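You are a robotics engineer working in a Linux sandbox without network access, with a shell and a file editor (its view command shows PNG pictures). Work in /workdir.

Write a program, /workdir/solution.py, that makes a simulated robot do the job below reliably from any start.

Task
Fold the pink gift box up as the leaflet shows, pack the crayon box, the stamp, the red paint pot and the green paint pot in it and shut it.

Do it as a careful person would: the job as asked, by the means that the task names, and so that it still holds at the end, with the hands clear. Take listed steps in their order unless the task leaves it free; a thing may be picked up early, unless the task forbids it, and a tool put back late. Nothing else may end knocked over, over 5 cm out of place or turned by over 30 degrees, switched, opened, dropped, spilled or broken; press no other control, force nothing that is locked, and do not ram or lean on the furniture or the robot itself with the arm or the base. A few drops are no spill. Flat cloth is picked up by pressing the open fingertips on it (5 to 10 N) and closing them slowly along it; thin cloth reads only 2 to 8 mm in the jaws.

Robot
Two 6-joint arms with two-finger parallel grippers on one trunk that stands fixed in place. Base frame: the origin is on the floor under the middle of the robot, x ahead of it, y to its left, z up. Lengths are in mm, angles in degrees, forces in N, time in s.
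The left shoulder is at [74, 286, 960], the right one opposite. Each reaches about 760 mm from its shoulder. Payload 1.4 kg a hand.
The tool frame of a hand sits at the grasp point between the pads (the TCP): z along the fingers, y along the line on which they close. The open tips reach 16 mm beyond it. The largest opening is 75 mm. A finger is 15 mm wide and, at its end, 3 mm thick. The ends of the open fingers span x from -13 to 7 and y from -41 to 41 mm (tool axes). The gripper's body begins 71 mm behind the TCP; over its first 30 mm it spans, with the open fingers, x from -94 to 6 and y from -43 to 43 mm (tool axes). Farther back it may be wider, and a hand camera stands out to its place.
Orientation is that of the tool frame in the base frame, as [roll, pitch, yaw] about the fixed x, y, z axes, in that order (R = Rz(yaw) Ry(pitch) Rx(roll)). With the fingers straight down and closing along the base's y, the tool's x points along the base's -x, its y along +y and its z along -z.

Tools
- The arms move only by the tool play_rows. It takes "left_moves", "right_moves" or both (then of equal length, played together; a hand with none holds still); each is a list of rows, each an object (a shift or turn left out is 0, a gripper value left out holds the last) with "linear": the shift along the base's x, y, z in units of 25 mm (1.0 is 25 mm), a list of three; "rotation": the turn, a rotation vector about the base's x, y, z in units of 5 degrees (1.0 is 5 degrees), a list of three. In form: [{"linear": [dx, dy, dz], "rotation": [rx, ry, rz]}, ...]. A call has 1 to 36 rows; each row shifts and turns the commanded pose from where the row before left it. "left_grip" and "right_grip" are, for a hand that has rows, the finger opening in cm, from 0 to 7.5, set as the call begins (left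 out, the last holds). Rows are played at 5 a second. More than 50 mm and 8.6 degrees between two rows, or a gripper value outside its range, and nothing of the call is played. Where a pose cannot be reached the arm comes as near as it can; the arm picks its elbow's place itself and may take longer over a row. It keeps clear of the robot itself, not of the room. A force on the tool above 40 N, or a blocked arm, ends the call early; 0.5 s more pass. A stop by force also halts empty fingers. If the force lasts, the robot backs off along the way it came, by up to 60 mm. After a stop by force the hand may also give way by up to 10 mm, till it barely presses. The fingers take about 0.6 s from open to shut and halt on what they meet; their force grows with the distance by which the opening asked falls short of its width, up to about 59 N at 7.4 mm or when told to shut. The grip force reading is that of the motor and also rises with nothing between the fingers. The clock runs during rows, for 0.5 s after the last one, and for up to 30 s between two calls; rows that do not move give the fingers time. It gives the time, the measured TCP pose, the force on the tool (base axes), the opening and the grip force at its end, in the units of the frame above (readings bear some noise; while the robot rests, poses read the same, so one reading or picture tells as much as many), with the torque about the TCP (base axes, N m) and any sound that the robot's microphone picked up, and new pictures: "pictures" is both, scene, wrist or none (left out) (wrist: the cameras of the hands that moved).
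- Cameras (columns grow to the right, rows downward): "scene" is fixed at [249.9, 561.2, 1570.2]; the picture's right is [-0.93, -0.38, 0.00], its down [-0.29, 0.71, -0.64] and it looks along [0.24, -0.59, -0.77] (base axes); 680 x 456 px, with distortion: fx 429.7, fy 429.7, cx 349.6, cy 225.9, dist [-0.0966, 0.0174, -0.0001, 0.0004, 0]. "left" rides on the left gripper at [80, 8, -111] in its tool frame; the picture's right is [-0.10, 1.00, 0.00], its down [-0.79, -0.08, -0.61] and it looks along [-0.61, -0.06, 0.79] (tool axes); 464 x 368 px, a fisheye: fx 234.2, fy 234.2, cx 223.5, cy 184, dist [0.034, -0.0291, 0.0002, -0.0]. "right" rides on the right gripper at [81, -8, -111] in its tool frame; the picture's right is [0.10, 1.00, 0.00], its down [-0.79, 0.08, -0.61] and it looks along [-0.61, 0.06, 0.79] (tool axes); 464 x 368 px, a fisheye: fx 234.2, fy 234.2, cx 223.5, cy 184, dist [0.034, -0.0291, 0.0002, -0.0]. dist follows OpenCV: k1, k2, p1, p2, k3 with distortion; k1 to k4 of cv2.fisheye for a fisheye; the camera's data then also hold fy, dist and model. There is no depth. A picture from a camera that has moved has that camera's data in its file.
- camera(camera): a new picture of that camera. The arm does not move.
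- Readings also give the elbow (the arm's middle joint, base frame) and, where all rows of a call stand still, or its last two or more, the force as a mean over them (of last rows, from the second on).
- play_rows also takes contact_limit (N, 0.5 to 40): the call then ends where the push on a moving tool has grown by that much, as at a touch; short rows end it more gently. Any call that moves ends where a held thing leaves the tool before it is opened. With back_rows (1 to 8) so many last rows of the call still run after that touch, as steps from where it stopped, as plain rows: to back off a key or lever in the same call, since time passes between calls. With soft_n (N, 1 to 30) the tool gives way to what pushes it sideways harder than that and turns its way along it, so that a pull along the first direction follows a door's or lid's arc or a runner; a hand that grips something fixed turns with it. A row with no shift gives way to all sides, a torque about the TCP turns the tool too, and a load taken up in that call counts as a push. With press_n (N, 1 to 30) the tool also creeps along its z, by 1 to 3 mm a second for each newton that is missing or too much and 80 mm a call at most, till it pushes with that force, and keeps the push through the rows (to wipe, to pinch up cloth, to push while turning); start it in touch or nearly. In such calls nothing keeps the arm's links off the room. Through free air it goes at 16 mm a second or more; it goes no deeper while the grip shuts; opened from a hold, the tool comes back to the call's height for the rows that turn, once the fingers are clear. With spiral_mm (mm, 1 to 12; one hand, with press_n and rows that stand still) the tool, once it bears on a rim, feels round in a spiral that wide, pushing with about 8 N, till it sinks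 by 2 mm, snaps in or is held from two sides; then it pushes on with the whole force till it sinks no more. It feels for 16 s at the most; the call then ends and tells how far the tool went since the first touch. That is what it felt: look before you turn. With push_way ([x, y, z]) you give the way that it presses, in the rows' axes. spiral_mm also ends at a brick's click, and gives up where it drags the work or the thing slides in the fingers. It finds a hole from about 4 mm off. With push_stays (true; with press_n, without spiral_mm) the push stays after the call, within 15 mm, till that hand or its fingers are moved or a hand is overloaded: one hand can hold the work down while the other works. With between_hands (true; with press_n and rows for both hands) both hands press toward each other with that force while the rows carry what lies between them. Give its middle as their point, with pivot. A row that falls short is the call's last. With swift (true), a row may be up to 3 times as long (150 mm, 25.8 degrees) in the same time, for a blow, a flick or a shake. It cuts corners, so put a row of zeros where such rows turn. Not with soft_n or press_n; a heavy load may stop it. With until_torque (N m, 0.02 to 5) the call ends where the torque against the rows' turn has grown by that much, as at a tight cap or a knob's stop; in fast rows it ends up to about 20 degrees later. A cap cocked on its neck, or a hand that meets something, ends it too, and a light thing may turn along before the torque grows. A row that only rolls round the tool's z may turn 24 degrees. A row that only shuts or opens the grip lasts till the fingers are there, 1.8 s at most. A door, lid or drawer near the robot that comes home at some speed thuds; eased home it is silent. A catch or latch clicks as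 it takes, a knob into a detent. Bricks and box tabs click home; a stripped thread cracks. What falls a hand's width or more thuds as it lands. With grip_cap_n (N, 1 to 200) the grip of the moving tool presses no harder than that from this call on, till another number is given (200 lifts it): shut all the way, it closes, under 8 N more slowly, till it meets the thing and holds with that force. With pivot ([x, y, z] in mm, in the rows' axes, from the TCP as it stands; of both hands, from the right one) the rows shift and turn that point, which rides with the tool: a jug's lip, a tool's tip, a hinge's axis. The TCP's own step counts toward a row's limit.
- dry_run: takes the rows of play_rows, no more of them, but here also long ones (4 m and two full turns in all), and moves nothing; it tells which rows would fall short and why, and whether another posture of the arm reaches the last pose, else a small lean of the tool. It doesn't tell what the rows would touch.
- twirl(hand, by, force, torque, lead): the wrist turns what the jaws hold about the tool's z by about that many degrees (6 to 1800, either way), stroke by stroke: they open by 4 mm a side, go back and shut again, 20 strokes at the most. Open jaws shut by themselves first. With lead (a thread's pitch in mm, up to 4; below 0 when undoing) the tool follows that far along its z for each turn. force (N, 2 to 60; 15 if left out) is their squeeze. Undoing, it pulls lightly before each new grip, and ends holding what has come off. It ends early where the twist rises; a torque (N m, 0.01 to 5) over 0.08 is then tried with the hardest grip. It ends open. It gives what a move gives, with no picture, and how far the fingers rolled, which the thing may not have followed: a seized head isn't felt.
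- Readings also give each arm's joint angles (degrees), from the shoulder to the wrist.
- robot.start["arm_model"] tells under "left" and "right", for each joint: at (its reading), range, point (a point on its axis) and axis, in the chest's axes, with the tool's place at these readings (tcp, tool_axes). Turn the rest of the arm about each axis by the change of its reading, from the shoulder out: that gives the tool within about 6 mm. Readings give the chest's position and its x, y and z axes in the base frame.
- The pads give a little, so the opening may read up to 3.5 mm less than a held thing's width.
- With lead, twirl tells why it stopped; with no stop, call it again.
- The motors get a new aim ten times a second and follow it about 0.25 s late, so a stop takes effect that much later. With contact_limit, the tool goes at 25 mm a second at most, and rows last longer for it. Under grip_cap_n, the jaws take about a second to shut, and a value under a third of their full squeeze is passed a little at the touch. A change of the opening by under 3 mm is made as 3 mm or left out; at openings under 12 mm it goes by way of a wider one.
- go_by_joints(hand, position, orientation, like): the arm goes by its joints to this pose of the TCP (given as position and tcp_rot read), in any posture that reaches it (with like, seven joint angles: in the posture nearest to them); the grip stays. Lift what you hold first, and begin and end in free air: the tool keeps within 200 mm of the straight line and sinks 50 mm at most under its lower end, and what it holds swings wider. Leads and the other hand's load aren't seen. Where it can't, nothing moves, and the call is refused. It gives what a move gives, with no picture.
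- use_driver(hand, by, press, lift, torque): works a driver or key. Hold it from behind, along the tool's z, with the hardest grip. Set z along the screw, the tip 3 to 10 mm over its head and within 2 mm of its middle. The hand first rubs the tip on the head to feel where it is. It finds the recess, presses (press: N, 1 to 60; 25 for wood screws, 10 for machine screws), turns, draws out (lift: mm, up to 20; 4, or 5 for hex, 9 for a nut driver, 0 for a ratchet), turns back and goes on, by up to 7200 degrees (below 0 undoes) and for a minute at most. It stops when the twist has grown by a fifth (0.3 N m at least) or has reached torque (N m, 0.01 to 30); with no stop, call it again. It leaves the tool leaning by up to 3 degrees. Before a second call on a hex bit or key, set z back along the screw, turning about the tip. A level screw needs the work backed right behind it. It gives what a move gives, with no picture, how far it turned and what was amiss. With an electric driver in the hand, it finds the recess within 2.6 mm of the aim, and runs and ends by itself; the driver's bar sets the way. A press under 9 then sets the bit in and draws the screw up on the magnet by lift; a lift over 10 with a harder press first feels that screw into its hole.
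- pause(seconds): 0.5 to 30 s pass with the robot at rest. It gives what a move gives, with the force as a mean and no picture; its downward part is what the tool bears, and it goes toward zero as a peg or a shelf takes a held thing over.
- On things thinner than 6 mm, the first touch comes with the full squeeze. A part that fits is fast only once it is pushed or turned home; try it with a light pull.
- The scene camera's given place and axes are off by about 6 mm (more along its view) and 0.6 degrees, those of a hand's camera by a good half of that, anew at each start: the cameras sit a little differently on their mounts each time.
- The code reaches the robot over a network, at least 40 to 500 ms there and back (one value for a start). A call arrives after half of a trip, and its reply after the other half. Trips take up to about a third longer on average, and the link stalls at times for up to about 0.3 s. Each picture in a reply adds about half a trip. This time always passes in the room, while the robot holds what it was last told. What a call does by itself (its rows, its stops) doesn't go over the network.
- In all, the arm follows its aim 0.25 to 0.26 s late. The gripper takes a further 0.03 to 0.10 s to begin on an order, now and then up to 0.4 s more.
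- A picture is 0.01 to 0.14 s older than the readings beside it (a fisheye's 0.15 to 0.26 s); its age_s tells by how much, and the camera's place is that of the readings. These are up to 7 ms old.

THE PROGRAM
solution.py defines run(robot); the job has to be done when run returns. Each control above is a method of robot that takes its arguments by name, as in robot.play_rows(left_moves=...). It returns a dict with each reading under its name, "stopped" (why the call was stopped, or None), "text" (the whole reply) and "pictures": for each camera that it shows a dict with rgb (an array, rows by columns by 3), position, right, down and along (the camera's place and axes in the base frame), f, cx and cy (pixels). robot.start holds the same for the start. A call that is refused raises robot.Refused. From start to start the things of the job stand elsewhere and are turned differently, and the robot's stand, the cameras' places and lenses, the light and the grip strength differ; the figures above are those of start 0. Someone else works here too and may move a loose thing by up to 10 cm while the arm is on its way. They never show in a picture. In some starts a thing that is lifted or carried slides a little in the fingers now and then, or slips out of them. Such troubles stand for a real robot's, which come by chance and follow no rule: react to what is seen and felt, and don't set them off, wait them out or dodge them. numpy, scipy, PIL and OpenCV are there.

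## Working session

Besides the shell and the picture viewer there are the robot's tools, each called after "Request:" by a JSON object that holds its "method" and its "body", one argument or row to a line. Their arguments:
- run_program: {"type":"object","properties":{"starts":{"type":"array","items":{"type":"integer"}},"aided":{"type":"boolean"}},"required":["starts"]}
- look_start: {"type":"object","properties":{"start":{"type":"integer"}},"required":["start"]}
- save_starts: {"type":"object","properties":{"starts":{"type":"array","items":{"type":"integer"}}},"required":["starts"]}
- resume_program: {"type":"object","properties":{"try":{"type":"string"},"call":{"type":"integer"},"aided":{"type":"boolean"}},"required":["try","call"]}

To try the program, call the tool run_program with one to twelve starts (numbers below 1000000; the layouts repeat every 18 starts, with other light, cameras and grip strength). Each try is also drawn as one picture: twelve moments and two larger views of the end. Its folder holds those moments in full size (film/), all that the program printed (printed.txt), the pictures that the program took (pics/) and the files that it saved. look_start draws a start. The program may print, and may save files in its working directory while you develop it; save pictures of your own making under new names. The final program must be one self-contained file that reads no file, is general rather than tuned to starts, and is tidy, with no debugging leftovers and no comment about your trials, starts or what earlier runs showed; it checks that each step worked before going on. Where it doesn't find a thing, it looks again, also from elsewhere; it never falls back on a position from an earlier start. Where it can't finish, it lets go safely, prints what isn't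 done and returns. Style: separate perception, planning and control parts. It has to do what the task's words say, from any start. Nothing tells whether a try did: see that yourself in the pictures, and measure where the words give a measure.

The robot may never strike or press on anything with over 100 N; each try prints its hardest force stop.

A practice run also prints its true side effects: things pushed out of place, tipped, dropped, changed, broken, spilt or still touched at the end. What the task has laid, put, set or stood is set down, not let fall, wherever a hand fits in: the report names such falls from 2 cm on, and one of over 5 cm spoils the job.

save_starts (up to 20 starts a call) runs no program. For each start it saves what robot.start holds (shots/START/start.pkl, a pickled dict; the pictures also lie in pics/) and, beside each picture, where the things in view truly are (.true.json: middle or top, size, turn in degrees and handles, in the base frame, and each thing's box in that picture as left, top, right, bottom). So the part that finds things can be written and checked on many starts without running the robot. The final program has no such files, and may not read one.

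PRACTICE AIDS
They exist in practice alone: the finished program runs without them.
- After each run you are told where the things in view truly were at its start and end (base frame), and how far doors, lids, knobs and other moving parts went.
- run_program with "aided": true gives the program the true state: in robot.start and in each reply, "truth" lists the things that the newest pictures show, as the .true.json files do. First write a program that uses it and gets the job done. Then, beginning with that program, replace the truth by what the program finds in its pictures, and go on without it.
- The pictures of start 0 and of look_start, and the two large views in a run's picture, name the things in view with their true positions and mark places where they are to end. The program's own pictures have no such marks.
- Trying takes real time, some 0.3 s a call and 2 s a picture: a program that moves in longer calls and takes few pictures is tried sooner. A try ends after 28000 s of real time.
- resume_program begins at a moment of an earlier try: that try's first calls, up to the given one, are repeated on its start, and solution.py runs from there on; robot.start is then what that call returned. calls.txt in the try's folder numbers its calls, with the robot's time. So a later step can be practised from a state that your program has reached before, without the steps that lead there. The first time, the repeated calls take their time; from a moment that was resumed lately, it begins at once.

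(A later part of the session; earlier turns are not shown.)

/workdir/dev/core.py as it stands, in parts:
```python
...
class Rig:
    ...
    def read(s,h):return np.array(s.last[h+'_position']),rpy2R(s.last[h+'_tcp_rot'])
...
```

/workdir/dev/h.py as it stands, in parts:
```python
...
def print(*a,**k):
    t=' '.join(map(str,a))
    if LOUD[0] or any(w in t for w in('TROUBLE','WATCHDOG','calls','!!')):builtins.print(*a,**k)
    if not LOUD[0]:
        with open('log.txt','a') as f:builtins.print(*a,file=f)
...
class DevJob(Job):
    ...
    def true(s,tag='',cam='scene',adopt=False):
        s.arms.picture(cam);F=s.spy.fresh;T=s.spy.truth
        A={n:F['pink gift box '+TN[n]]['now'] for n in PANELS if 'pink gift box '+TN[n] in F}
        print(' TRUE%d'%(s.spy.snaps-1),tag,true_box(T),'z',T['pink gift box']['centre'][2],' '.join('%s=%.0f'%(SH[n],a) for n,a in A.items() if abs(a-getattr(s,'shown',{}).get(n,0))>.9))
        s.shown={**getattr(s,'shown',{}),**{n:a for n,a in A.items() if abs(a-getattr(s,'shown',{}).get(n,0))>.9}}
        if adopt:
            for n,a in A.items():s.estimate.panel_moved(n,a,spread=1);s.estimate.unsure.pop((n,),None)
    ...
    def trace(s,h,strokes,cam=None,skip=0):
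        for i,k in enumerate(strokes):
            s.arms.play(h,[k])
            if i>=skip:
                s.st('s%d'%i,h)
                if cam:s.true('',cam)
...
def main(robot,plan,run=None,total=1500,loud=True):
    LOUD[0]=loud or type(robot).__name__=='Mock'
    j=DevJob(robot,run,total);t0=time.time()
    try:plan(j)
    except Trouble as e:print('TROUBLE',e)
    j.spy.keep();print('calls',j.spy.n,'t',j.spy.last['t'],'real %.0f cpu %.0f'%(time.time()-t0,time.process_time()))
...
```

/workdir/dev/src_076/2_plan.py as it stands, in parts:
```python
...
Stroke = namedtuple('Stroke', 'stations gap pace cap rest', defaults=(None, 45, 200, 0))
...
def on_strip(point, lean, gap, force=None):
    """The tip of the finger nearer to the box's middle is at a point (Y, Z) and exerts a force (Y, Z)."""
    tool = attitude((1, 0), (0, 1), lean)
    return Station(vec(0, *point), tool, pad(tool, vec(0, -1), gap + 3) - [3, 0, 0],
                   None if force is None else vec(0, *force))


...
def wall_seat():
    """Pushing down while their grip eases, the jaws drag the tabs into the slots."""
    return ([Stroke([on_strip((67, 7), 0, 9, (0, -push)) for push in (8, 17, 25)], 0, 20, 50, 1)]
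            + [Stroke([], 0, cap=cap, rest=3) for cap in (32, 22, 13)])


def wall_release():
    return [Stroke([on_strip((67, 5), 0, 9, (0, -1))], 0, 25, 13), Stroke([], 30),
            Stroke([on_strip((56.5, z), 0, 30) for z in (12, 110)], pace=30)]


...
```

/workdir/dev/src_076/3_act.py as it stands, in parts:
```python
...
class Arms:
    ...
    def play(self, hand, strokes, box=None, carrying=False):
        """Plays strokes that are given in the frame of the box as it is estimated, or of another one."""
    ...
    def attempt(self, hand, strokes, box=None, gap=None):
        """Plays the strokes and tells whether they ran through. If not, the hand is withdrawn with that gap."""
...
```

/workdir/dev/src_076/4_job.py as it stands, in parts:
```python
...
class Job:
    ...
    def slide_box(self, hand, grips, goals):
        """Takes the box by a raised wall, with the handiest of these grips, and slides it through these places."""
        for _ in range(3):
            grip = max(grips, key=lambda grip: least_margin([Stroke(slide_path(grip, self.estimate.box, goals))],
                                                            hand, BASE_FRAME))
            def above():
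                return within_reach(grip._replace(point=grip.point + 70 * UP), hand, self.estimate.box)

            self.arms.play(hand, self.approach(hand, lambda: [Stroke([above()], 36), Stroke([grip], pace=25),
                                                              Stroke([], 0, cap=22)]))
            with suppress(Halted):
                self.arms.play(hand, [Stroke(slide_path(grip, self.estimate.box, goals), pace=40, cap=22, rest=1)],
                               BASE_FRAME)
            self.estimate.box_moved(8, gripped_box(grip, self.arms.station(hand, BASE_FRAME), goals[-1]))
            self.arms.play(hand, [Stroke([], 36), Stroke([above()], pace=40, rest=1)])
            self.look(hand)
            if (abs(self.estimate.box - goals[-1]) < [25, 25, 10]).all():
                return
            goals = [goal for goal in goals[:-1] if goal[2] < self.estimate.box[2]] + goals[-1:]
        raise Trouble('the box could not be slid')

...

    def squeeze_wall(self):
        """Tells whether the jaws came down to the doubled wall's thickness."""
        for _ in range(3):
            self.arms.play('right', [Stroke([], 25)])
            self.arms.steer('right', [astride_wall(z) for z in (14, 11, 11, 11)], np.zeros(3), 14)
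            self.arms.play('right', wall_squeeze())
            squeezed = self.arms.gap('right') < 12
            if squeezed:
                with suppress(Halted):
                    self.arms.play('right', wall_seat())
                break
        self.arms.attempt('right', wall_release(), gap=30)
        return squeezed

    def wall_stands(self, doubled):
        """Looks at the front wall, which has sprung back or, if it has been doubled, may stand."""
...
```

```bash
cd /workdir; for s in 21 26 33; do echo "--- $s"; sed -n '/== fold_front_wall/,/wall_seat r/p' runs/076_start$s/log.txt | cut -c1-150 | head -48; done; sed -n 1,140p src/0_head.py
```

```text
--- 21
== fold_front_wall call 281 t 411.6
 see57 t418 l ok 0.88 [-4.9 -1.2 -0.5] 
   f r [-1. 62. 78.] lag [ 1.  7. -4.] F [-5.2 -1.5] gap 46 gf 0
   f r [-1. 56. 73.] lag [ 1.  1. -2.] F [-4.4 -4.3] gap 46 gf 0
   f r [-1. 50. 66.] lag [ 1. -0. -0.] F [-3.3 -6.2] gap 46 gf 1
   f r [-1. 48. 57.] lag [ 1. -4.  2.] F [-1.6 -7.4] gap 37 gf 0
 TRUE58  [ 364.  136. -180.] z 741.0 front=91 top=57 inner=16 s-=82 s+=87 fe-=98 fe+=92
   f r [ 0. 47. 41.] lag [-0. -6.  8.] F [-0.4 -8.4] gap 37 gf 1
   f r [-0. 47. 35.] lag [ 0. -5.  2.] F [-0.4 -7.7] gap 37 gf 1
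   f r [-0. 45. 34.] lag [ 0.  4. -8.] F [-1.  -5.2] gap 31 gf 1
   f r [-1. 45. 32.] lag [ 1.  4. -7.] F [-1.2 -6.9] gap 31 gf 0
 TRUE59  [ 364.  136. -180.] z 741.0 top=98 inner=20 s-=91 s+=90 fe-=92
   f r [-0. 45. 28.] lag [ 0.  3. -3.] F [-1.3 -8.3] gap 31 gf 1
   f r [ 0. 48. 22.] lag [-0.  4.  1.] F [-1.  -8.2] gap 28 gf 2
   f r [ 0. 51. 19.] lag [-0.  4.  1.] F [-0.4 -7.8] gap 25 gf 1
   f r [ 0. 51. 13.] lag [-0.  1.  1.] F [ 0. -3.] gap 25 gf 2
 TRUE60  [ 364.  136. -180.] z 741.0 top=97 inner=57 fe-=90 fe+=90
   f r [ 0. 51. 12.] lag [-0.  1. -1.] F [ 0.2 -2.6] gap 25 gf 2
   f r [-0. 51. 12.] lag [ 0.  1. -1.] F [ 0.2 -2.9] gap 25 gf 2
   f r [-1. 52. 12.] lag [ 1.  0. -1.] F [ 0.2 -3.2] gap 25 gf 1
   wall_seat r tip [ 3.5 72.5 13. ] lean [-0.5  0.6] F [0.1 0.7 2.1] gap 8.5 gf 47.4 t448
--- 26
== fold_front_wall call 282 t 431.7
 see57 t438 l ok 0.91 [ 2.2  2.7 -0.8] 
   f r [-2. 62. 77.] lag [ 2.  8. -3.] F [-5.2 -1.5] gap 45 gf 0
   f r [-2. 57. 74.] lag [ 2.  1. -3.] F [-4.  -3.9] gap 46 gf 0
   f r [-1. 50. 67.] lag [ 1.  0. -1.] F [-3.2 -6.2] gap 46 gf 0
   f r [-1. 47. 55.] lag [ 1. -3.  3.] F [-1.7 -7.7] gap 38 gf 1
 TRUE58  [ 354.  127. -180.] z 741.0 front=91 top=60 inner=13 s+=84 fe-=99 fe+=100
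   f r [-1. 47. 52.] lag [ 1. -5. -2.] F [-0.1 -8.2] gap 38 gf 1
   f r [-1. 46. 47.] lag [ 1. -5. -3.] F [ -1.6 -10.4] gap 38 gf 0
   f r [-1. 46. 44.] lag [ 1. -4. -4.] F [ -3.  -12.5] gap 38 gf 0
   f r [ 6. 41. 13.] lag [-6.  2. 24.] F [ -4.2 -13.5] gap 35 gf 1
 TRUE59  [ 354.  127. -180.] z 741.0 top=98 inner=46 s-=90 s+=90 fe-=92 fe+=92
   f r [ 4. 45. 15.] lag [-4.  4. 10.] F [-0.9 -3.8] gap 30 gf 3
   >> 302 stopped in row 1 (right hand): the held thing left the tool; the commanded pose is now the measured one
   f r [ 2. 51. 16.] lag [-2.  1. -2.] F [ 0. -3.] gap 24 gf 2
   f r [ 2. 51. 15.] lag [-2.  1. -4.] F [ 0.  -3.4] gap 24 gf 2
   f r [ 1. 51. 13.] lag [-1.  1. -2.] F [-0.1 -4.6] gap 24 gf 2
 TRUE60  [ 354.  127. -180.] z 741.0 front=89 inner=61 fe-=90 fe+=90
   f r [ 1. 52. 12.] lag [-1.  0. -1.] F [-0.1 -5. ] gap 24 gf 1
   wall_seat r tip [ 4.2 70.5 13.9] lean [-0.5  0.4] F [-9.  -9.   1.2] gap 8.5 gf 50.3 t471
--- 33
== fold_front_wall call 295 t 456.5
 see60 t463 l ok 0.88 [15.3 -0.7 -0.5] top 11/4 inner 0/10 
   f r [ 0. 59. 80.] lag [-0. 11. -6.] F [-5.2 -1.5] gap 45 gf 0
   f r [-0. 52. 75.] lag [ 0.  6. -4.] F [-4.  -4.6] gap 46 gf 0
   f r [-1. 44. 64.] lag [ 1.  3. -2.] F [-1.3 -7.2] gap 46 gf 1
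   f r [-3. 45. 48.] lag [ 3. -2.  6.] F [ 1.  -8.2] gap 38 gf 2
 TRUE61  [ 351.  138. -181.] z 741.0 front=87 top=68 inner=27 s-=85 s+=88 fe-=94 fe+=89
   f r [-0. 48. 33.] lag [ 0. -7.  8.] F [ 2.1 -8.6] gap 35 gf 2
   f r [-0. 48. 32.] lag [ 0. -2. -3.] F [ 1.8 -5.1] gap 33 gf 1
   >> 311 stopped in row 1 (right hand): the held thing left the tool; the commanded pose is now the measured one
   >> 313 stopped in row 3 (right hand): the held thing left the tool; the commanded pose is now the measured one
   >> 315 stopped in row 3 (right hand): the held thing left the tool; the commanded pose is now the measured one
 see62 t493 r ok 0.82 [14.9  1.  -0.3] front 51/49 top 50/57 inner 25/17 fe+ 83/87 
 TRUE63 before park [ 352.  139. -181.] z 741.0 front=49 top=57 inner=17 s-=84 s+=90 fe-=82 fe+=87
 see64 t502 l ok 0.84 [12.7  2.5 -0.2] top 51/57 inner 25/17 s+ 90/84 
   f r [-1. 44. 25.] lag [ 1. -2. 11.] F [-1. -9.] gap 36 gf 0
   f r [-1. 48. 22.] lag [1. 1. 4.] F [-0.1 -3.4] gap 32 gf 2
 TRUE65  [ 351.  139. -181.] z 741.0 front=88 top=96 inner=41 s-=90 fe-=90 fe+=90
   f r [-1. 54. 20.] lag [1. 0. 0.] F [ 0.2 -2. ] gap 24 gf 7
   f r [-2. 51. 19.] lag [ 2.  1. -5.] F [ 0. -3.] gap 25 gf 1
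   f r [-2. 52. 16.] lag [ 2.  0. -5.] F [-0.2 -4.3] gap 25 gf 1
   f r [-1. 51. 11.] lag [ 1.  1. -0.] F [-0.4 -5.5] gap 25 gf 1
 TRUE66  [ 352.  139. -181.] z 741.0 inner=58
   f r [-1. 51.  9.] lag [1. 1. 2.] F [-0.3 -5.6] gap 25 gf 2
   wall_seat r tip [ 2.1 72.6  9.9] lean [-0.1  0.1] F [-4.2 -4.4  1.9] gap 8.5 gf 53.1 t527
"""Folds the pink gift box, packs the four goods into it and shuts it.

Lengths are in mm, angles in degrees, forces in N. A pose is (position, rotation matrix).
The box frame has its origin on the table under the middle of the box's floor, Y toward the
roll-over front wall and Z up. A panel's angle is 0 when flat and 90 when in its final place.
"""
import re
from collections import namedtuple
from contextlib import suppress

import cv2
import numpy as np
from scipy.optimize import least_squares

TABLE = 740.0
CARD = 2.6
UP = np.array([0.0, 0.0, 1.0])
HANDS = ('left', 'right')


class Trouble(Exception):
    """A step of the job could not be done."""


# ======================================================================================
# Geometry: rotations, the arms, the blank and the goods
# ======================================================================================

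def vec(*values):
    return np.array(values, float)


def unit(v):
    return v / (np.linalg.norm(v, axis=-1, keepdims=True) + 1e-12)


def cos_sin(angle):
    return vec(np.cos(np.radians(angle)), np.sin(np.radians(angle)))


def wrap(angle, period=360):
    return (angle + period / 2) % period - period / 2


def turn(rotation_vector):
    return cv2.Rodrigues(np.radians(np.array(rotation_vector, float)))[0]


def turn_of(rotation):
    """The rotation vector of a rotation matrix."""
    skew = (rotation - rotation.T)[[2, 0, 1], [1, 2, 0]] / 2
    sine, cosine = np.linalg.norm(skew), (np.trace(rotation) - 1) / 2
    if cosine < -0.99:
        return np.degrees(cv2.Rodrigues(rotation)[0].ravel())
    return unit(skew) * np.degrees(np.arctan2(sine, cosine))


def rot_x(angle):
    return turn([angle, 0, 0])


def rot_y(angle):
    return turn([0, angle, 0])


def rot_z(angle):
    return turn([0, 0, angle])


JOINT_LOW = vec(-148, -88, 2, -88, 2, -118)
JOINT_HIGH = vec(173, 118, 175, 88, 178, 118)
JOINT_STIFFNESS = vec(80, 80, 80, 10, 10, 10)       # N m / rad
WRIST_TO_TCP = vec(44, 0, 166.3)


def mirror(hand):
    return 1 if hand == 'left' else -1


def other_hand(hand):
    return 'right' if hand == 'left' else 'left'


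def shoulder(hand):
    return vec(60, 300 * mirror(hand), 960)


def arm_chain(q, hand):
    """A point on each joint's axis, the axes, and the tool's pose."""
    side = mirror(hand)
    frame = rot_z(-side * q[0])
    points = [shoulder(hand), shoulder(hand) + frame @ vec(20, 0, 0)]
    axes = [-side * UP] + [frame[:, 1]] * 3
    for angle, link in zip(q[1:4], (vec(0, 0, 264), vec(-60, 0, 245), vec(0, 0, 74))):
        frame = frame @ rot_y(angle)
        points.append(points[-1] + frame @ link)
    axes.append(-side * frame[:, 0])
    frame = frame @ rot_x(-side * (q[4] - 90)) @ rot_z(-side * q[5])
    axes.append(-side * frame[:, 2])
    points.append(points[-1])
    return np.array(points), np.array(axes), (points[-1] + frame @ WRIST_TO_TCP, frame)


def forward(q, hand):
    return arm_chain(q, hand)[2]


def inverse(pose, hand):
    """Joint angles, elbow up. A pose beyond reach gives those of the stretched arm."""
    side = mirror(hand)
    wrist = pose[0] - pose[1] @ WRIST_TO_TCP - shoulder(hand)
    heading = np.degrees(np.arctan2(wrist[1], wrist[0]))
    frame, wrist = rot_z(-heading) @ pose[1], rot_z(-heading) @ wrist
    swing = -np.degrees(np.arcsin(np.clip(frame[1, 2], -1, 1)))
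    pitch = np.degrees(np.arctan2(frame[0, 2], frame[2, 2])) % 360
    rest = (rot_y(pitch) @ rot_x(swing)).T @ frame
    roll = np.degrees(np.arctan2(rest[1, 0], rest[0, 0]))
    x, _, z = wrist - rot_y(pitch) @ vec(0, 0, 74) - vec(20, 0, 0)
    upper, lower = 264, np.hypot(245, 60)
    bend = np.arccos(np.clip((x * x + z * z - upper ** 2 - lower ** 2) / (2 * upper * lower), -1, 1))
    lift = np.degrees(np.arctan2(x, z) - np.arctan2(lower * np.sin(bend), upper + lower * np.cos(bend)))
    elbow = np.degrees(bend) + 13.76
    return vec(-side * heading, lift, elbow, pitch - lift - elbow, 90 - side * swing, -side * roll)


# Balls (x, y, z, radius) that enclose the hand, and the corners of the trunk's platform.
HAND_BALLS = np.array([[80, 0, -111, 22], [-75, 25, -86, 22], [-75, -25, -86, 22], [-10, 40, -75, 22],
                       [-10, -40, -75, 22], [-44, 0, -130, 35], [-44, 0, -170, 45], [0, 0, 0, 12]])
PLATFORM = vec(-65, -430, 780), vec(160, 430, 852)


def joint_margin(pose, hand):
    """Degrees left to the nearest joint limit or a stretched elbow, or mm left to the trunk."""
    q, balls = inverse(pose, hand), pose[0] + HAND_BALLS[:, :3] @ pose[1].T
    clearance = np.linalg.norm(balls - np.clip(balls, *PLATFORM), axis=1) - HAND_BALLS[:, 3]
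    return min((q - JOINT_LOW).min(), (JOINT_HIGH - q).min(), q[2] - 24, clearance.min())


def lever_arms(q, hand, point):
    """How the point moves (m) for each radian of each joint."""
```

```bash
cd /workdir; cat dev/h.py; cat solution.py; grep -n "" runs/076_start47/calls.txt | sed -n '272,305p' | cut -c1-170
```

```text
"""practice harness: loads src/*.py, spies on the robot, keeps checkpoints"""
import glob,pickle,time,sys,os,threading
for _f in sorted(glob.glob('/workdir/src/[0-9]_*.py')):exec(compile(open(_f).read(),_f,'exec'))
import builtins
cv2.setNumThreads(1)
LOUD=[True]
def print(*a,**k):
    t=' '.join(map(str,a))
    if LOUD[0] or any(w in t for w in('TROUBLE','WATCHDOG','calls','!!')):builtins.print(*a,**k)
    if not LOUD[0]:
        with open('log.txt','a') as f:builtins.print(*a,file=f)
np.set_printoptions(precision=1,suppress=True,linewidth=170)
TN={'front':'front wall','top':'wall top','inner':'inner wall','back':'back wall','lid':'lid','flap':'lid flap'}
for _m,_w in(('-','right'),('+','left')):TN.update({'side'+_m:_w+' side','front ear'+_m:_w+' front ear','back ear'+_m:_w+' back ear','wing'+_m:_w+' lid wing'})
SH={n:''.join(w[0] for w in n.strip('+-').split())+n[-1] if n[-1] in'+-' else n for n in PANELS}
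def watchdog(spy,total,idle=400):
    t0=time.time()
    def w():
        for _ in range(100000):
            time.sleep(2)
            if time.time()-t0>total or time.time()-spy.beat>idle:
                print('WATCHDOG',flush=True);import faulthandler;faulthandler.dump_traceback(sys.stderr)
                import _thread;_thread.interrupt_main();time.sleep(20);os._exit(3)
    threading.Thread(target=w,daemon=True).start()
def key(r):return np.r_[r['t']*.3,r['left_position'],r['right_position'],r['left_finger_gap']*.3,r['right_finger_gap']*.3]
class Spy:
    def __init__(s,robot,total=1500):
        s.r=robot;s.start=robot.start;s.Refused=robot.Refused;s.last=robot.start;s.truth={};s.fresh={};s.job=None;s.beat=time.time();s.n=0;s.blob=None;s.snaps=0
        s.note(robot.start);watchdog(s,total);s.f=open('ck.pkl','wb');s.mock=type(robot).__name__=='Mock'
    def note(s,r):
        s.beat=time.time()
        if 'left_position' in r:s.last=r
        if r.get('truth'):s.fresh={x['name']:x for x in r['truth']};s.truth.update(s.fresh)
    def keep(s):
        j=s.job
        if j is None:return
        blob=pickle.dumps(({k:v for k,v in j.__dict__.items() if k not in('arms','estimate')},j.estimate.__dict__,s.truth))
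        pickle.dump((key(s.last),{k:v for k,v in j.arms.__dict__.items() if k not in('robot','estimate','readings')},None if blob==s.blob else blob,{k:v for k,v in s.last.items() if k not in('pictures','truth','arm_model')}),s.f);s.blob=blob;s.f.flush()
    def __getattr__(s,name):
        def call(**k):
            s.keep();r=getattr(s.r,name)(**k);s.note(r);s.n+=1
            for l in r['text'].split('\n'):
                if ':' not in l[:26] and 'joints allow' not in l and l.strip() and name!='camera' or any(w in l for w in('sound','click','reach','short','heard')):print('   >>',s.n,l[:170])
            if name=='camera' and not s.mock:
                p=dict(r['pictures'][k['camera']]);p['rgb']=cv2.imencode('.png',p['rgb'])[1]
                pickle.dump(dict(cam=k['camera'],pic=p,last={k:v for k,v in s.last.items() if k!='pictures'},truth=s.truth,est=s.job.estimate.__dict__),open('snap%03d.pkl'%s.snaps,'wb'))
            s.snaps+=name=='camera'
            return r
        return call
    def restore(s,run):
        best=None
        for e in records(run):
            d=abs(e[0]-key(s.start)).max()
            if best is None or d<=best[0]+1e-6:best=(d,e)
        j=s.job;a,b,t=pickle.loads(best[1][2]);j.__dict__.update(a);j.estimate.__dict__.update(b);j.arms.__dict__.update(best[1][1]);s.truth={**t,**s.truth};print('restored %.1f'%best[0])
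def records(run):
    f=open(min(glob.glob('/workdir/runs/%s*/ck.pkl'%(run if type(run)==str else '%03d_'%run)),key=len),'rb');blob=None
    for _ in range(5000):
        try:e=pickle.load(f)
        except EOFError:return
        blob=e[2] or blob;yield e[0],e[1],blob,e[3]
_aim=Arms.aim
def _aim2(s,hand,station,box):
    m=joint_margin(placed(station,box),hand)
    if m<2:print('   MARGIN',hand,round(m,1),station.point,inverse(placed(station,box),hand))
    return _aim(s,hand,station,box)
Arms.aim=_aim2
def balls(pose,hand):
    P=arm_chain(inverse(pose,hand),hand)[0];B=[np.c_[pose[0]+HAND_BALLS[:,:3]@pose[1].T,HAND_BALLS[:,3]]]
    for a,b,r in((1,2,42),(2,3,36),(3,4,36)):B.append(np.c_[np.linspace(P[a],P[b],8),np.full(8,r)])
    return np.vstack(B)
def apart(L,R):
    a,b=balls(L,'left'),balls(R,'right');return (np.linalg.norm(a[:,None,:3]-b[None,:,:3],axis=-1)-a[:,None,3]-b[None,:,3]).min()
_rows0=Arms._rows
def _rows2(s,hand,poses,pace):
    rows=_rows0(s,hand,poses,pace)
    if DevJob.spy.mock:
        o=s.command['left' if hand=='right' else 'right'];m=999
        for P,R in rows:m=min(m,apart((P,R),o) if hand=='left' else apart(o,(P,R)))
        if m<int(os.environ.get('NEAR',15)):print('   NEAR',hand,[f.name for f in __import__('traceback').extract_stack() if '4_job' in f.filename or 'solution' in f.filename][2:],round(m),P)
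    return rows
Arms._rows=_rows2
_mk=Arms._make_up
def _mk2(s,hand,goal,box,extra,most):
    here,ex=_mk(s,hand,goal,box,extra,most);j=DevJob.spy.job
    if not j.spy.mock:
        print('   f',hand[0],here.round(),'lag',(goal.point-here).round(),'F',(goal.force+extra)[1:],'gap %.0f gf %.0f'%(s.gap(hand),s.readings[hand+'_gripper_force']))
        j.nf=getattr(j,'nf',0)+1
        if getattr(j,'watch',None) and j.nf%j.watch[1]==0:j.true('',j.watch[0])
    return here,ex
Arms._make_up=_mk2
_ma=Estimate._match
def _ma2(s,view,arm):
    r=_ma(s,view,arm);s.quality=r[1];return r
Estimate._match=_ma2
def true_box(T):b=T['pink gift box'];return vec(*b['centre'][:2],b['yaw']-180)
class DevJob(Job):
    def __init__(s,robot,run=None,total=1500):
        spy=Spy(robot,total);super().__init__(spy);spy.job=s;DevJob.spy=spy
        if run is not None and robot.start['t']>0:spy.restore(run)
    def glance(s,hand,touching=False):
        E=s.estimate;un=[n for k in E.unsure for n in k]
        if s.spy.mock:E.unsure.clear();s.arms.clicks+=1;return True
        ok=super().glance(hand,touching);T=s.spy.truth;txt=''
        if T:
            e=E.box-true_box(T);e[2]=wrap(e[2]);F=s.spy.fresh;txt=str(e)
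            for n in PANELS:
                a=F.get('pink gift box '+TN[n],{}).get('now')
                if a is not None and(n in un or abs(a-E.angle(n))>4):txt+=' %s %.0f/%.0f'%(SH[n],E.angle(n),a)
        else:txt=str(E.box)+' '.join(' %s %.0f'%(SH[n],E.angle(n)) for n in un)
        print(' see%d'%(s.spy.snaps-1),'t%.0f'%s.spy.last['t'],hand[0],'ok' if ok else 'NO','%.2f'%E.quality,txt,'?%s'%list(E.unsure) if E.unsure else '');return ok
    def spot(s,name,near,reach):
        if s.spy.mock:
            t=s.spy.truth[name];k=s.__dict__.setdefault('mk',{}).setdefault(name,[vec(*t['centre'][:2],8),t['yaw']])
            if reach==90:k[0]=k[0]-50*unit(k[0]-vec(60,-300,8))
            if near[1]>-20:k[:]=[near,s.estimate.box[2]]
            s.seen[name]=tuple(k)
            return tuple(k)
        r=super().spot(name,near,reach);t=s.spy.fresh.get(name)
        print(' spot%d'%(s.spy.snaps-1),'t%.0f'%s.spy.last['t'],name[:5],r and(r[0],r[1],s.in_box(r[0]) if r[0][1]>-30 else ''),'err %s %.0f'%(r[0][:2]-t['centre'][:2],wrap(r[1]-t['yaw'],GOODS[name].period or 1)) if t and r else '');return r
    def carry(s,good,picking):
        g=Arms.gap
        if s.spy.mock:Arms.gap=lambda s,h:good.width
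        r=super().carry(good,picking);Arms.gap=g
        return r
    def true(s,tag='',cam='scene',adopt=False):
        s.arms.picture(cam);F=s.spy.fresh;T=s.spy.truth
        A={n:F['pink gift box '+TN[n]]['now'] for n in PANELS if 'pink gift box '+TN[n] in F}
        print(' TRUE%d'%(s.spy.snaps-1),tag,true_box(T),'z',T['pink gift box']['centre'][2],' '.join('%s=%.0f'%(SH[n],a) for n,a in A.items() if abs(a-getattr(s,'shown',{}).get(n,0))>.9))
        s.shown={**getattr(s,'shown',{}),**{n:a for n,a in A.items() if abs(a-getattr(s,'shown',{}).get(n,0))>.9}}
        if adopt:
            for n,a in A.items():s.estimate.panel_moved(n,a,spread=1);s.estimate.unsure.pop((n,),None)
    def lower_lid(s):print('  -- lower_lid call',s.spy.n);super().lower_lid();s.true('lowered')
    def tuck_flap(s,d):print('  -- tuck',d,'call',s.spy.n);super().tuck_flap(d);s.true('pressed','right')
    def lid_is_shut(s):
        r=super().lid_is_shut()
        if s.spy.mock:s.nl=getattr(s,'nl',0)+1;return s.nl>1
        print('  shut?',r,[round(s.estimate.angle(n)) for n in('back','lid','flap')]);s.true('checked');return r
    def stand_clear(s):print('  -- stand_clear call',s.spy.n);super().stand_clear()
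    def park(s,h):
        if getattr(s,'watch',None):s.true('before park')
        super().park(h)
    def squeeze_wall(s):
        g=Arms.gap
        if s.spy.mock:Arms.gap=lambda s,h:8
        r=super().squeeze_wall();Arms.gap=g;print('  squeezed',r);return r
    def sync(s,h):
        L=s.spy.last;s.arms.readings=s.spy.go_by_joints(hand=h,position=list(L[h+'_position']),orientation=list(L[h+'_tcp_rot']),like=list(L[h+'_joint angles']))
        r=L[h+'_tcp_rot'];s.arms.command[h]=(vec(*L[h+'_position']),rot_z(r[2])@rot_y(r[1])@rot_x(r[0]))
    def st(s,tag,h):
        x=s.arms.station(h,s.estimate.box);L=s.spy.last
        print('  ',tag,h[0],'tip',x.point,'lean',-np.degrees(np.arcsin(x.attitude[:2,2])),'F',rot_z(-s.estimate.box[2])@L[h+'_ft_force'],'gap',L[h+'_finger_gap'],'gf',L[h+'_gripper_force'],'t%.0f'%L['t'])
    def trace(s,h,strokes,cam=None,skip=0):
        for i,k in enumerate(strokes):
            s.arms.play(h,[k])
            if i>=skip:
                s.st('s%d'%i,h)
                if cam:s.true('',cam)
def split(strokes,n=1):
    out=[]
    for k in strokes:
        S=k.stations
        out+=[k._replace(stations=S[i:i+n]) for i in range(0,len(S),n)] or [k]
    return out
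def main(robot,plan,run=None,total=1500,loud=True):
    LOUD[0]=loud or type(robot).__name__=='Mock'
    j=DevJob(robot,run,total);t0=time.time()
    try:plan(j)
    except Trouble as e:print('TROUBLE',e)
    j.spy.keep();print('calls',j.spy.n,'t',j.spy.last['t'],'real %.0f cpu %.0f'%(time.time()-t0,time.process_time()))
def _spy_on(name):
    f=globals()[name]
    def g(*a,**k):
        j=DevJob.spy.job
        if not j.spy.mock:j.st(name,'right');j.true(name,'right')
        return f(*a,**k)
    globals()[name]=g
for _n in('wall_seat','wall_release','lid_press'):_spy_on(_n)
import sys
sys.path.insert(0,'/workdir/dev')
from h import *
def plan(j):
    for _,step in j.steps():
        s=step.__name__
        print('==',s,'call',j.spy.n,'t',j.spy.last['t'])
        j.watch={'fold_front_wall':('right',4),'shut_lid':('right',2)}.get(s)
        j.carry_out(step);j.watch=None;j.true(s)
    j.stand_clear();j.spy.pause(seconds=20);j.true('later')
def run(robot):main(robot,plan,None,4000,False)
272:272 422.6 s camera
273:273 423.0 s camera
274:274 425.5 s play_rows
275:275 428.8 s play_rows
276:276 428.9 s camera
277:277 430.5 s play_rows
278:278 432.4 s play_rows
279:279 433.6 s play_rows
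280:280 435.3 s play_rows
281:281 437.4 s play_rows
282:282 438.7 s play_rows
283:283 439.8 s play_rows
284:284 440.9 s play_rows
285:285 442.2 s play_rows
286:286 442.4 s camera
287:287 443.6 s play_rows
288:288 444.5 s play_rows
289:289 446.1 s play_rows
290:290 447.5 s play_rows
291:291 447.7 s camera
292:292 449.2 s play_rows
293:293 450.6 s play_rows
294:294 452.1 s play_rows
295:295 453.9 s play_rows
296:296 455.0 s play_rows
297:297 456.1 s play_rows
298:298 456.3 s camera
299:299 457.5 s play_rows
300:300 458.6 s play_rows
301:301 459.9 s play_rows
302:302 460.1 s camera
303:303 462.3 s play_rows
304:304 463.8 s play_rows
305:305 465.3 s play_rows
```

```bash
cd /workdir; sed -n 140,269p src/0_head.py
```

```text
    """How the point moves (m) for each radian of each joint."""
    points, axes, _ = arm_chain(q, hand)
    return np.cross(axes, point - points) / 1000


def gravity_torques(q, hand):
    points, axes, (_, frame) = arm_chain(q, hand)
    centres = [(points[1] + points[2]) / 2, (points[2] + points[3]) / 2, (points[3] + points[4]) / 2,
               points[4] + frame @ vec(0, 0, 15), points[4] + frame @ vec(12, 0, 75)]
    torques = np.zeros(6)
    for link, (mass, centre) in enumerate(zip((1.5, 1.0, 0.45, 0.4, 0.7), centres), 2):
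        torques[:link] -= 9.81e-3 * mass * np.cross(axes, centre - points)[:link, 2]
    return torques


# Hinges: parent, a point on the crease and the direction away from the parent, all in the flat blank.
# Names ending in - and + lie toward -X and +X.
HINGES = {
    'front': (None, (0, 76.5), (0, 1)),
    'top': ('front', (0, 121.3), (0, 1)),
    'inner': ('top', (0, 128.4), (0, 1)),
    'back': (None, (0, -76.6), (0, -1)),
    'lid': ('back', (0, -121.6), (0, -1)),
    'flap': ('lid', (0, -264.7), (0, -1)),
    'side-': (None, (-86.5, 0), (-1, 0)),
    'side+': (None, (86.5, 0), (1, 0)),
    'front ear-': ('side-', (-109, 73.3), (0, 1)),
    'front ear+': ('side+', (109, 73.3), (0, 1)),
    'back ear-': ('side-', (-109, -73.3), (0, -1)),
    'back ear+': ('side+', (109, -73.3), (0, -1)),
    'wing-': ('lid', (-82, -205), (-1, 0)),
    'wing+': ('lid', (82, -205), (1, 0)),
}
PANELS = list(HINGES)


def blank_pieces():
    """Convex pieces of the blank: panel, corners, and for each edge c (cut), f (fold) or - (unused)."""
    def across(wide, y0, narrow, y1):
        return [(wide, y0), (narrow, y1), (-narrow, y1), (-wide, y0)]

    pieces = [(None, across(86.5, -76.6, 86.5, 76.5), 'ffff'),
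              ('front', across(88, 76.5, 88, 121.3), 'cfc-'),
              ('top', across(86, 121.3, 84, 128.4), '----'),
              ('inner', across(83.7, 128.4, 81.5, 170.2), 'cccf'),
              ('back', across(87, -76.6, 87, -121.6), 'cfc-'),
              ('lid', across(82, -121.6, 82, -264.7), 'fff-'),
              ('flap', across(77, -264.7, 65, -300.5), 'ccc-')]
    halves = [('inner', [(30, 170.2), (32, 173.2), (63, 173.2), (65, 170.2)], '-c--'),
              ('side', [(86.5, -73.3), (131.8, -73.3), (131.8, 73.3), (86.5, 73.3)], 'fcf-'),
              ('front ear', [(89.5, 73.3), (129.5, 73.3), (129.5, 112), (119.5, 130.4), (89.5, 130.4)], '-cccc'),
              ('back ear', [(89.5, -73.3), (129.5, -73.3), (129.5, -106.5), (119.5, -125.3), (89.5, -125.3)],
               '-cccc'),
              ('wing', [(82, -128), (95, -132.5), (104, -141.5), (118.8, -167), (118.8, -243), (82, -256)],
               'ccccc-')]
    for name, corners, kinds in halves:
        for sign, mark in ((-1, '-'), (1, '+')):
            pieces.append((name if name in HINGES else name + mark, [(sign * x, y) for x, y in corners], kinds))
    return pieces


def panel_frames(angles):
    """For the floor and then each panel, the rotation and shift from the flat blank into the box frame."""
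    frames = {None: (np.eye(3), UP * CARD / 2)}
    for (name, (parent, point, out)), angle in zip(HINGES.items(), angles):
        point, fold = vec(*point, 0), turn(angle * vec(out[1], -out[0], 0))
        rotation, shift = frames[parent]
        frames[name] = (rotation @ fold, shift + rotation @ (point - fold @ point))
    return np.array([f[0] for f in frames.values()]), np.array([f[1] for f in frames.values()])


def panel_point(name, flat, angles):
    """Where a point of the flat blank lies in the box frame, given some panels' angles by name."""
    rotations, shifts = panel_frames([angles.get(panel, 0) for panel in PANELS])
    index = PANELS.index(name) + 1
    return rotations[index] @ vec(*flat) + shifts[index]


class Blank:
    """Points along the blank's edges, and the pieces that can hide them."""

    def __init__(self):
        index = {name: i for i, name in enumerate([None] + PANELS)}
        pieces = blank_pieces()
        self.piece_frame = np.array([index[piece[0]] for piece in pieces])
        self.borders = np.zeros((len(pieces), 6, 3))
        samples = []
        for i, (name, corners, kinds) in enumerate(pieces):
            corners = np.array(corners, float)
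            for k, (a, b) in enumerate(zip(corners, np.roll(corners, -1, 0))):
                length, along = np.linalg.norm(b - a), unit(b - a)
                out = vec(along[1], -along[0])
                out *= np.sign(out @ (a - corners.mean(0)))
                self.borders[i, k] = [*out, out @ a]
                if kinds[k] != '-' and length > 10:
                    for s in np.linspace(4, length - 4, max(1, int(length / 6))):
                        samples.append([index[name], *(a + s * along), *out, kinds[k] == 'c', 0])
        samples += [[0, sign * x, 69, 0, 1, 1, 1] for sign in (-1, 1) for x in range(33, 64, 5)]
        samples = np.array(samples)
        self.frame = samples[:, 0].astype(int)
        self.point = np.pad(samples[:, 1:3], ((0, 0), (0, 1)))
        self.out = np.pad(samples[:, 3:5], ((0, 0), (0, 1)))
        self.cut, self.slot = samples[:, 5] > 0, samples[:, 6] > 0
        carried = np.zeros((len(index), len(PANELS)), bool)
        for j, name in enumerate(PANELS):
            carried[j + 1] = carried[index[HINGES[name][0]]]
            carried[j + 1, j] = True
        self.rides_on = carried[self.frame]

    def first_hit(self, rotations, shifts, eye, targets):
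        """Where the ray from the eye to each target first meets the card, as a share of its length."""
        rotations, shifts = rotations[self.piece_frame], shifts[self.piece_frame]
        start = np.einsum('pij,pi->pj', rotations, eye - shifts)
        ray = (targets - eye) @ rotations
        share = -start[:, None, 2] / (ray[..., 2] + 1e-9)
        hit = start[:, None, :2] + share[..., None] * ray[..., :2]
        outside = hit @ self.borders[..., :2].transpose(0, 2, 1) - self.borders[:, None, :, 2]
        return np.where((outside.max(-1) <= 0.3) & (share > 0), share, np.inf).min(0)


BLANK = Blank()

# What is packed, in this order: its size, the turn after which it looks the same (0 if round), the colours of its
# top's rim and middle, the fingertips' height on it, the hand's lean toward its camera and its place in the box.
Good = namedtuple('Good', 'length width height period rim middle grip lean place')
GOODS = {'green paint pot': Good(38, 38, 31, 0, 'green', 'white', 12, 15, (-49, 27)),
         'stamp': Good(40, 40, 21, 90, 'wood', 'red', 6, 15, (0, 27)),
         'red paint pot': Good(38, 38, 31, 0, 'red', 'white', 12, 15, (49, 27)),
         'crayon box': Good(95, 52, 18, 180, 'yellow', 'yellow', 5, 0, (0, -33))}
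BOARD = 8.0
```

```bash
cd /workdir; cat /tmp/ed.py; cp solution.py dev/harness_solution.py; python3 - <<'E'
import re
p='src/2_plan.py';s=open(p).read()
s=s.replace('''def wall_release():''','''def wall_regrip():
    """The jaws take the doubled wall higher up, which gives them room to drag it down."""
    return [Stroke([on_strip((67, 7), 0, 9, (0, -1))], 0, 25, 13), Stroke([on_strip((63, 10), 0, 17)], 17, 8),
            Stroke([on_strip((63, 22), 0, 17, (0, 4))], pace=12, rest=1),
            Stroke([on_strip((67, 22), 0, 9)], 0, 8, 50, 2)]


def wall_release():''')
open(p,'w').write(s)
p='src/4_job.py';s=open(p).read()
s=s.replace('''                with suppress(Halted):
                    self.arms.play('right', wall_seat())
                break
''','''                self.seat_tabs()
                break
''')
s=s.replace('''    def squeeze_wall(self):''','''    def seat_tabs(self):
        """Drags the inner wall down, from a new grip each time, till both its tabs have clicked into the floor."""
        for regrip in ([], wall_regrip(), wall_regrip()):
            with suppress(Halted):
                self.arms.play('right', regrip + wall_seat())
            if self.arms.clicks >= 2:
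                return

    def squeeze_wall(self):''')
open(p,'w').write(s)
E
cat > solution.py <<'E'
import sys
sys.path.insert(0,'/workdir/dev')
from h import *
import h
def plan(j):
    j.true('start','right')
    for k in range(3):
        if k:j.trace('right',wall_regrip(),'right')
        j.trace('right',wall_seat(),'right')
        print('clicks',j.arms.clicks)
        if j.arms.clicks>=2:break
    j.arms.attempt('right', wall_release(), gap=30)
    print(j.wall_stands(True));j.true('end','right')
def run(robot):main(robot,plan,'076_start47',2400,True)
E
```

```text
import re
def sub(path, old, new, count=1):
    s=open(path).read()
    assert s.count(old)>=1,(path,old[:60])
    open(path,'w').write(s.replace(old,new) if count==0 else s.replace(old,new,count))
def between(path, start, end, new):
    s=open(path).read();i=s.index(start);j=s.index(end,i) if end else len(s)
    open(path,'w').write(s[:i]+new+s[j:])
```

Request:
{"method": "resume_program", "body": {
  "try": "076_start47",
  "call": 301,
  "aided": true
}}

```text
start 47: the program ran to its end; ended at 506 s after 50 calls; force stops 0; side effects: gift box is still touched; gift box left side is still touched; picture: runs/077_start47/film.png
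truly, at the start (base frame, mm): pink gift box middle [401.0, 124.0, 741.0], turned -179.0 degrees; crayon box middle [475.0, -312.0, 757.0], turned -88.0 degrees; pink gift box inside top [401.0, 123.0, 743.0], turned -179.0 degrees; stamp middle [310.0, -308.0, 758.0], turned -97.0 degrees; red paint pot middle [394.0, -272.0, 763.0], turned -111.0 degrees; green paint pot middle [392.0, -348.0, 763.0], turned -71.0 degrees; pink gift box right back ear middle [295.0, 23.0, 741.0], turned to 0.0 degrees (shut 90.0, open 0.0); pink gift box right side middle [292.0, 122.0, 741.0], turned to 0.0 degrees (shut 90.0, open 0.0); goods board middle [390.0, -310.0, 744.0], turned -91.0 degrees; pink gift box right lid wing middle [307.0, -74.0, 741.0], turned to 0.0 degrees (shut 90.0, open 0.0); pink gift box back wall middle [404.0, 25.0, 741.0], turned to -0.0 degrees (shut 90.0, open 0.0); pink gift box lid flap middle [409.0, -158.0, 741.0], turned to 0.0 degrees (shut 90.0, open 0.0); pink gift box lid middle [406.0, -69.0, 741.0], turned to 0.0 degrees (shut 90.0, open 0.0); pink gift box right front ear middle [290.0, 223.0, 741.0], turned to -0.0 degrees (shut 90.0, open 0.0); pink gift box front wall middle [399.0, 224.0, 741.0], turned to -0.0 degrees (shut 90.0, open 0.0); pink gift box wall top middle [398.0, 249.0, 741.0], turned to -0.0 degrees (shut 90.0, open 0.0)
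truly, at the end (base frame, mm): pink gift box middle [367.0, 138.0, 741.0], turned -1.0 degrees; crayon box middle [475.0, -312.0, 757.0], turned -88.0 degrees; pink gift box inside top [367.0, 140.0, 743.0], turned -1.0 degrees; stamp middle [310.0, -308.0, 758.0], turned -97.0 degrees; red paint pot middle [394.0, -272.0, 763.0], turned -111.0 degrees; green paint pot middle [392.0, -348.0, 763.0], turned -71.0 degrees; pink gift box left back ear middle [282.0, 238.0, 764.0], turned to 0.5 degrees (shut 90.0, open 0.0); pink gift box left side middle [281.0, 139.0, 764.0], turned to 92.0 degrees (shut 90.0, open 0.0); pink gift box inner wall middle [366.0, 56.0, 790.0], turned to 69.2 degrees (shut 90.0, open 0.0); pink gift box back wall middle [368.0, 237.0, 742.0], turned to 0.0 degrees (shut 90.0, open 0.0); pink gift box wall top middle [366.0, 34.0, 781.0], turned to 42.3 degrees (shut 90.0, open 0.0); pink gift box front wall middle [366.0, 48.0, 759.0], turned to 52.2 degrees (shut 90.0, open 0.0); pink gift box left front ear middle [309.0, 65.0, 763.0], turned to 89.8 degrees (shut 90.0, open 0.0); pink gift box right front ear middle [428.0, 60.0, 767.0], turned to 81.6 degrees (shut 90.0, open 0.0); pink gift box left lid wing middle [288.0, 335.0, 759.0], turned to 93.3 degrees (shut 90.0, open 0.0); pink gift box right side middle [456.0, 137.0, 764.0], turned to 82.5 degrees (shut 90.0, open 0.0)
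truly, parts that move: pink gift box right back ear turns from 90 (shut) to 0 (open) degrees: 0 at the start, -10.6 to 0.5 on the way, 0.4 at the end; pink gift box right side turns from 90 (shut) to 0 (open) degrees: 0 at the start, 0 to 139.1 on the way, 82.5 at the end; pink gift box right lid wing turns from 90 (shut) to 0 (open) degrees: 0 at the start, 0 to 168.5 on the way, 92 at the end; pink gift box back wall turns from 90 (shut) to 0 (open) degrees: -0 at the start, -0.1 to 0.2 on the way, 0 at the end; pink gift box lid flap turns from 90 (shut) to 0 (open) degrees: 0 at the start, 0 to 113.4 on the way, 56.5 at the end; pink gift box lid turns from 90 (shut) to 0 (open) degrees: 0 at the start, 0 to 0.1 on the way, -0 at the end; pink gift box right front ear turns from 90 (shut) to 0 (open) degrees: -0 at the start, -10.7 to 155.8 on the way, 81.6 at the end; pink gift box front wall turns from 90 (shut) to 0 (open) degrees: -0 at the start, -0 to 90.6 on the way, 52.2 at the end
s2 r tip [ 2.6 68.5 23. ] lean [0.3 1.4] F [-3.7 -3.4 -3.6] gap 17.6 gf 2.3 t474
 TRUE8  [ 367.  138. -180.] z 741.0 front=89 top=61 inner=101
   s3 r tip [ 2.  71.4 22.4] lean [0.5 0.6] F [-1.8 -1.6 -0.1] gap 8.4 gf 53.0 t475
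 TRUE9  [ 367.  138. -180.] z 741.0 front=90 top=65 inner=115
   wall_seat r tip [ 2.  71.4 22.4] lean [0.5 0.6] F [-1.8 -1.6 -0.1] gap 8.4 gf 53.0 t475
 TRUE10 wall_seat [ 367.  138. -180.] z 741.0 
   s0 r tip [ 2.6 73.2 18.5] lean [0.6 0. ] F [ 1.2  1.7 27.1] gap 8.4 gf 53.1 t478
 TRUE11  [ 367.  138. -180.] z 741.0 
   s1 r tip [ 2.5 72.8 18.7] lean [ 0.6 -0.1] F [ 2.7  3.  27.3] gap 8.4 gf 32.4 t480
 TRUE12  [ 367.  138. -180.] z 741.0 
   s2 r tip [ 2.3 73.  18.5] lean [ 0.5 -0.3] F [ 2.7  1.9 27.2] gap 8.6 gf 22.3 t482
 TRUE13  [ 367.  138. -180.] z 741.0 
   s3 r tip [ 1.2 73.  -0.4] lean [ 1.  -0.2] F [ 0.2  1.1 20.8] gap 9.2 gf 13.7 t484
 TRUE14  [ 367.  138. -180.] z 741.0 top=68 inner=112
clicks 0
   s0 r tip [ 0.7 71.7  3. ] lean [0.5 0.1] F [-5.6 -7.5 -2.2] gap 8.9 gf 12.3 t486
 TRUE15  [ 367.  138. -180.] z 741.0 
   s1 r tip [ 1.1 68.7  4.9] lean [0.2 0.7] F [-0.4 -1.4  0.7] gap 17.3 gf 0.8 t487
 TRUE16  [ 367.  138. -180.] z 741.0 front=89 top=64 inner=105
   s2 r tip [ 2.5 68.4 23.4] lean [-0.2  0.9] F [-1.  -2.5 -3.1] gap 17.3 gf 2.4 t489
 TRUE17  [ 367.  138. -181.] z 741.0 top=59 inner=103
   s3 r tip [ 2.5 71.3 22.9] lean [0.2 0.7] F [-2.4 -2.3 -0.8] gap 8.4 gf 31.9 t491
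 TRUE18  [ 367.  138. -181.] z 741.0 front=90 top=63 inner=117
   wall_seat r tip [ 2.5 71.3 22.9] lean [0.2 0.7] F [-2.4 -2.3 -0.8] gap 8.4 gf 31.9 t491
 TRUE19 wall_seat [ 367.  138. -181.] z 741.0 
   s0 r tip [ 2.7 73.3 19. ] lean [ 0.2 -0.1] F [ 2.5  0.8 26.9] gap 8.4 gf 31.7 t494
 TRUE20  [ 367.  138. -181.] z 741.0 
   s1 r tip [ 2.8 73.3 18.9] lean [ 0.2 -0.1] F [ 1.7  1.6 26.8] gap 8.4 gf 31.4 t496
 TRUE21  [ 367.  138. -181.] z 741.0 
   s2 r tip [ 2.8 73.3 18.9] lean [ 0.2 -0.1] F [ 0.5  0.9 25.7] gap 8.4 gf 32.2 t497
 TRUE22  [ 367.  138. -181.] z 741.0 
   s3 r tip [ 2.8 73.3 18.9] lean [ 0.2 -0.1] F [ 0.9  0.9 26.9] gap 8.4 gf 31.8 t499
 TRUE23  [ 367.  138. -181.] z 741.0 
clicks 0
   wall_release r tip [ 2.8 73.3 18.9] lean [ 0.2 -0.1] F [ 0.9  0.9 26.9] gap 8.4 gf 31.8 t499
 TRUE24 wall_release [ 367.  138. -181.] z 741.0 
 see25 t504 r ok 0.48 [-5.4  1.2  1. ] front 46/52 top 55/42 inner 67/69 s- 93/82 fe+ 84/90 
False
 TRUE26 end [ 367.  138. -181.] z 741.0 front=52 top=42 inner=69 s-=82 fe-=82
calls 50 t 504.2 real 161 cpu 3
```

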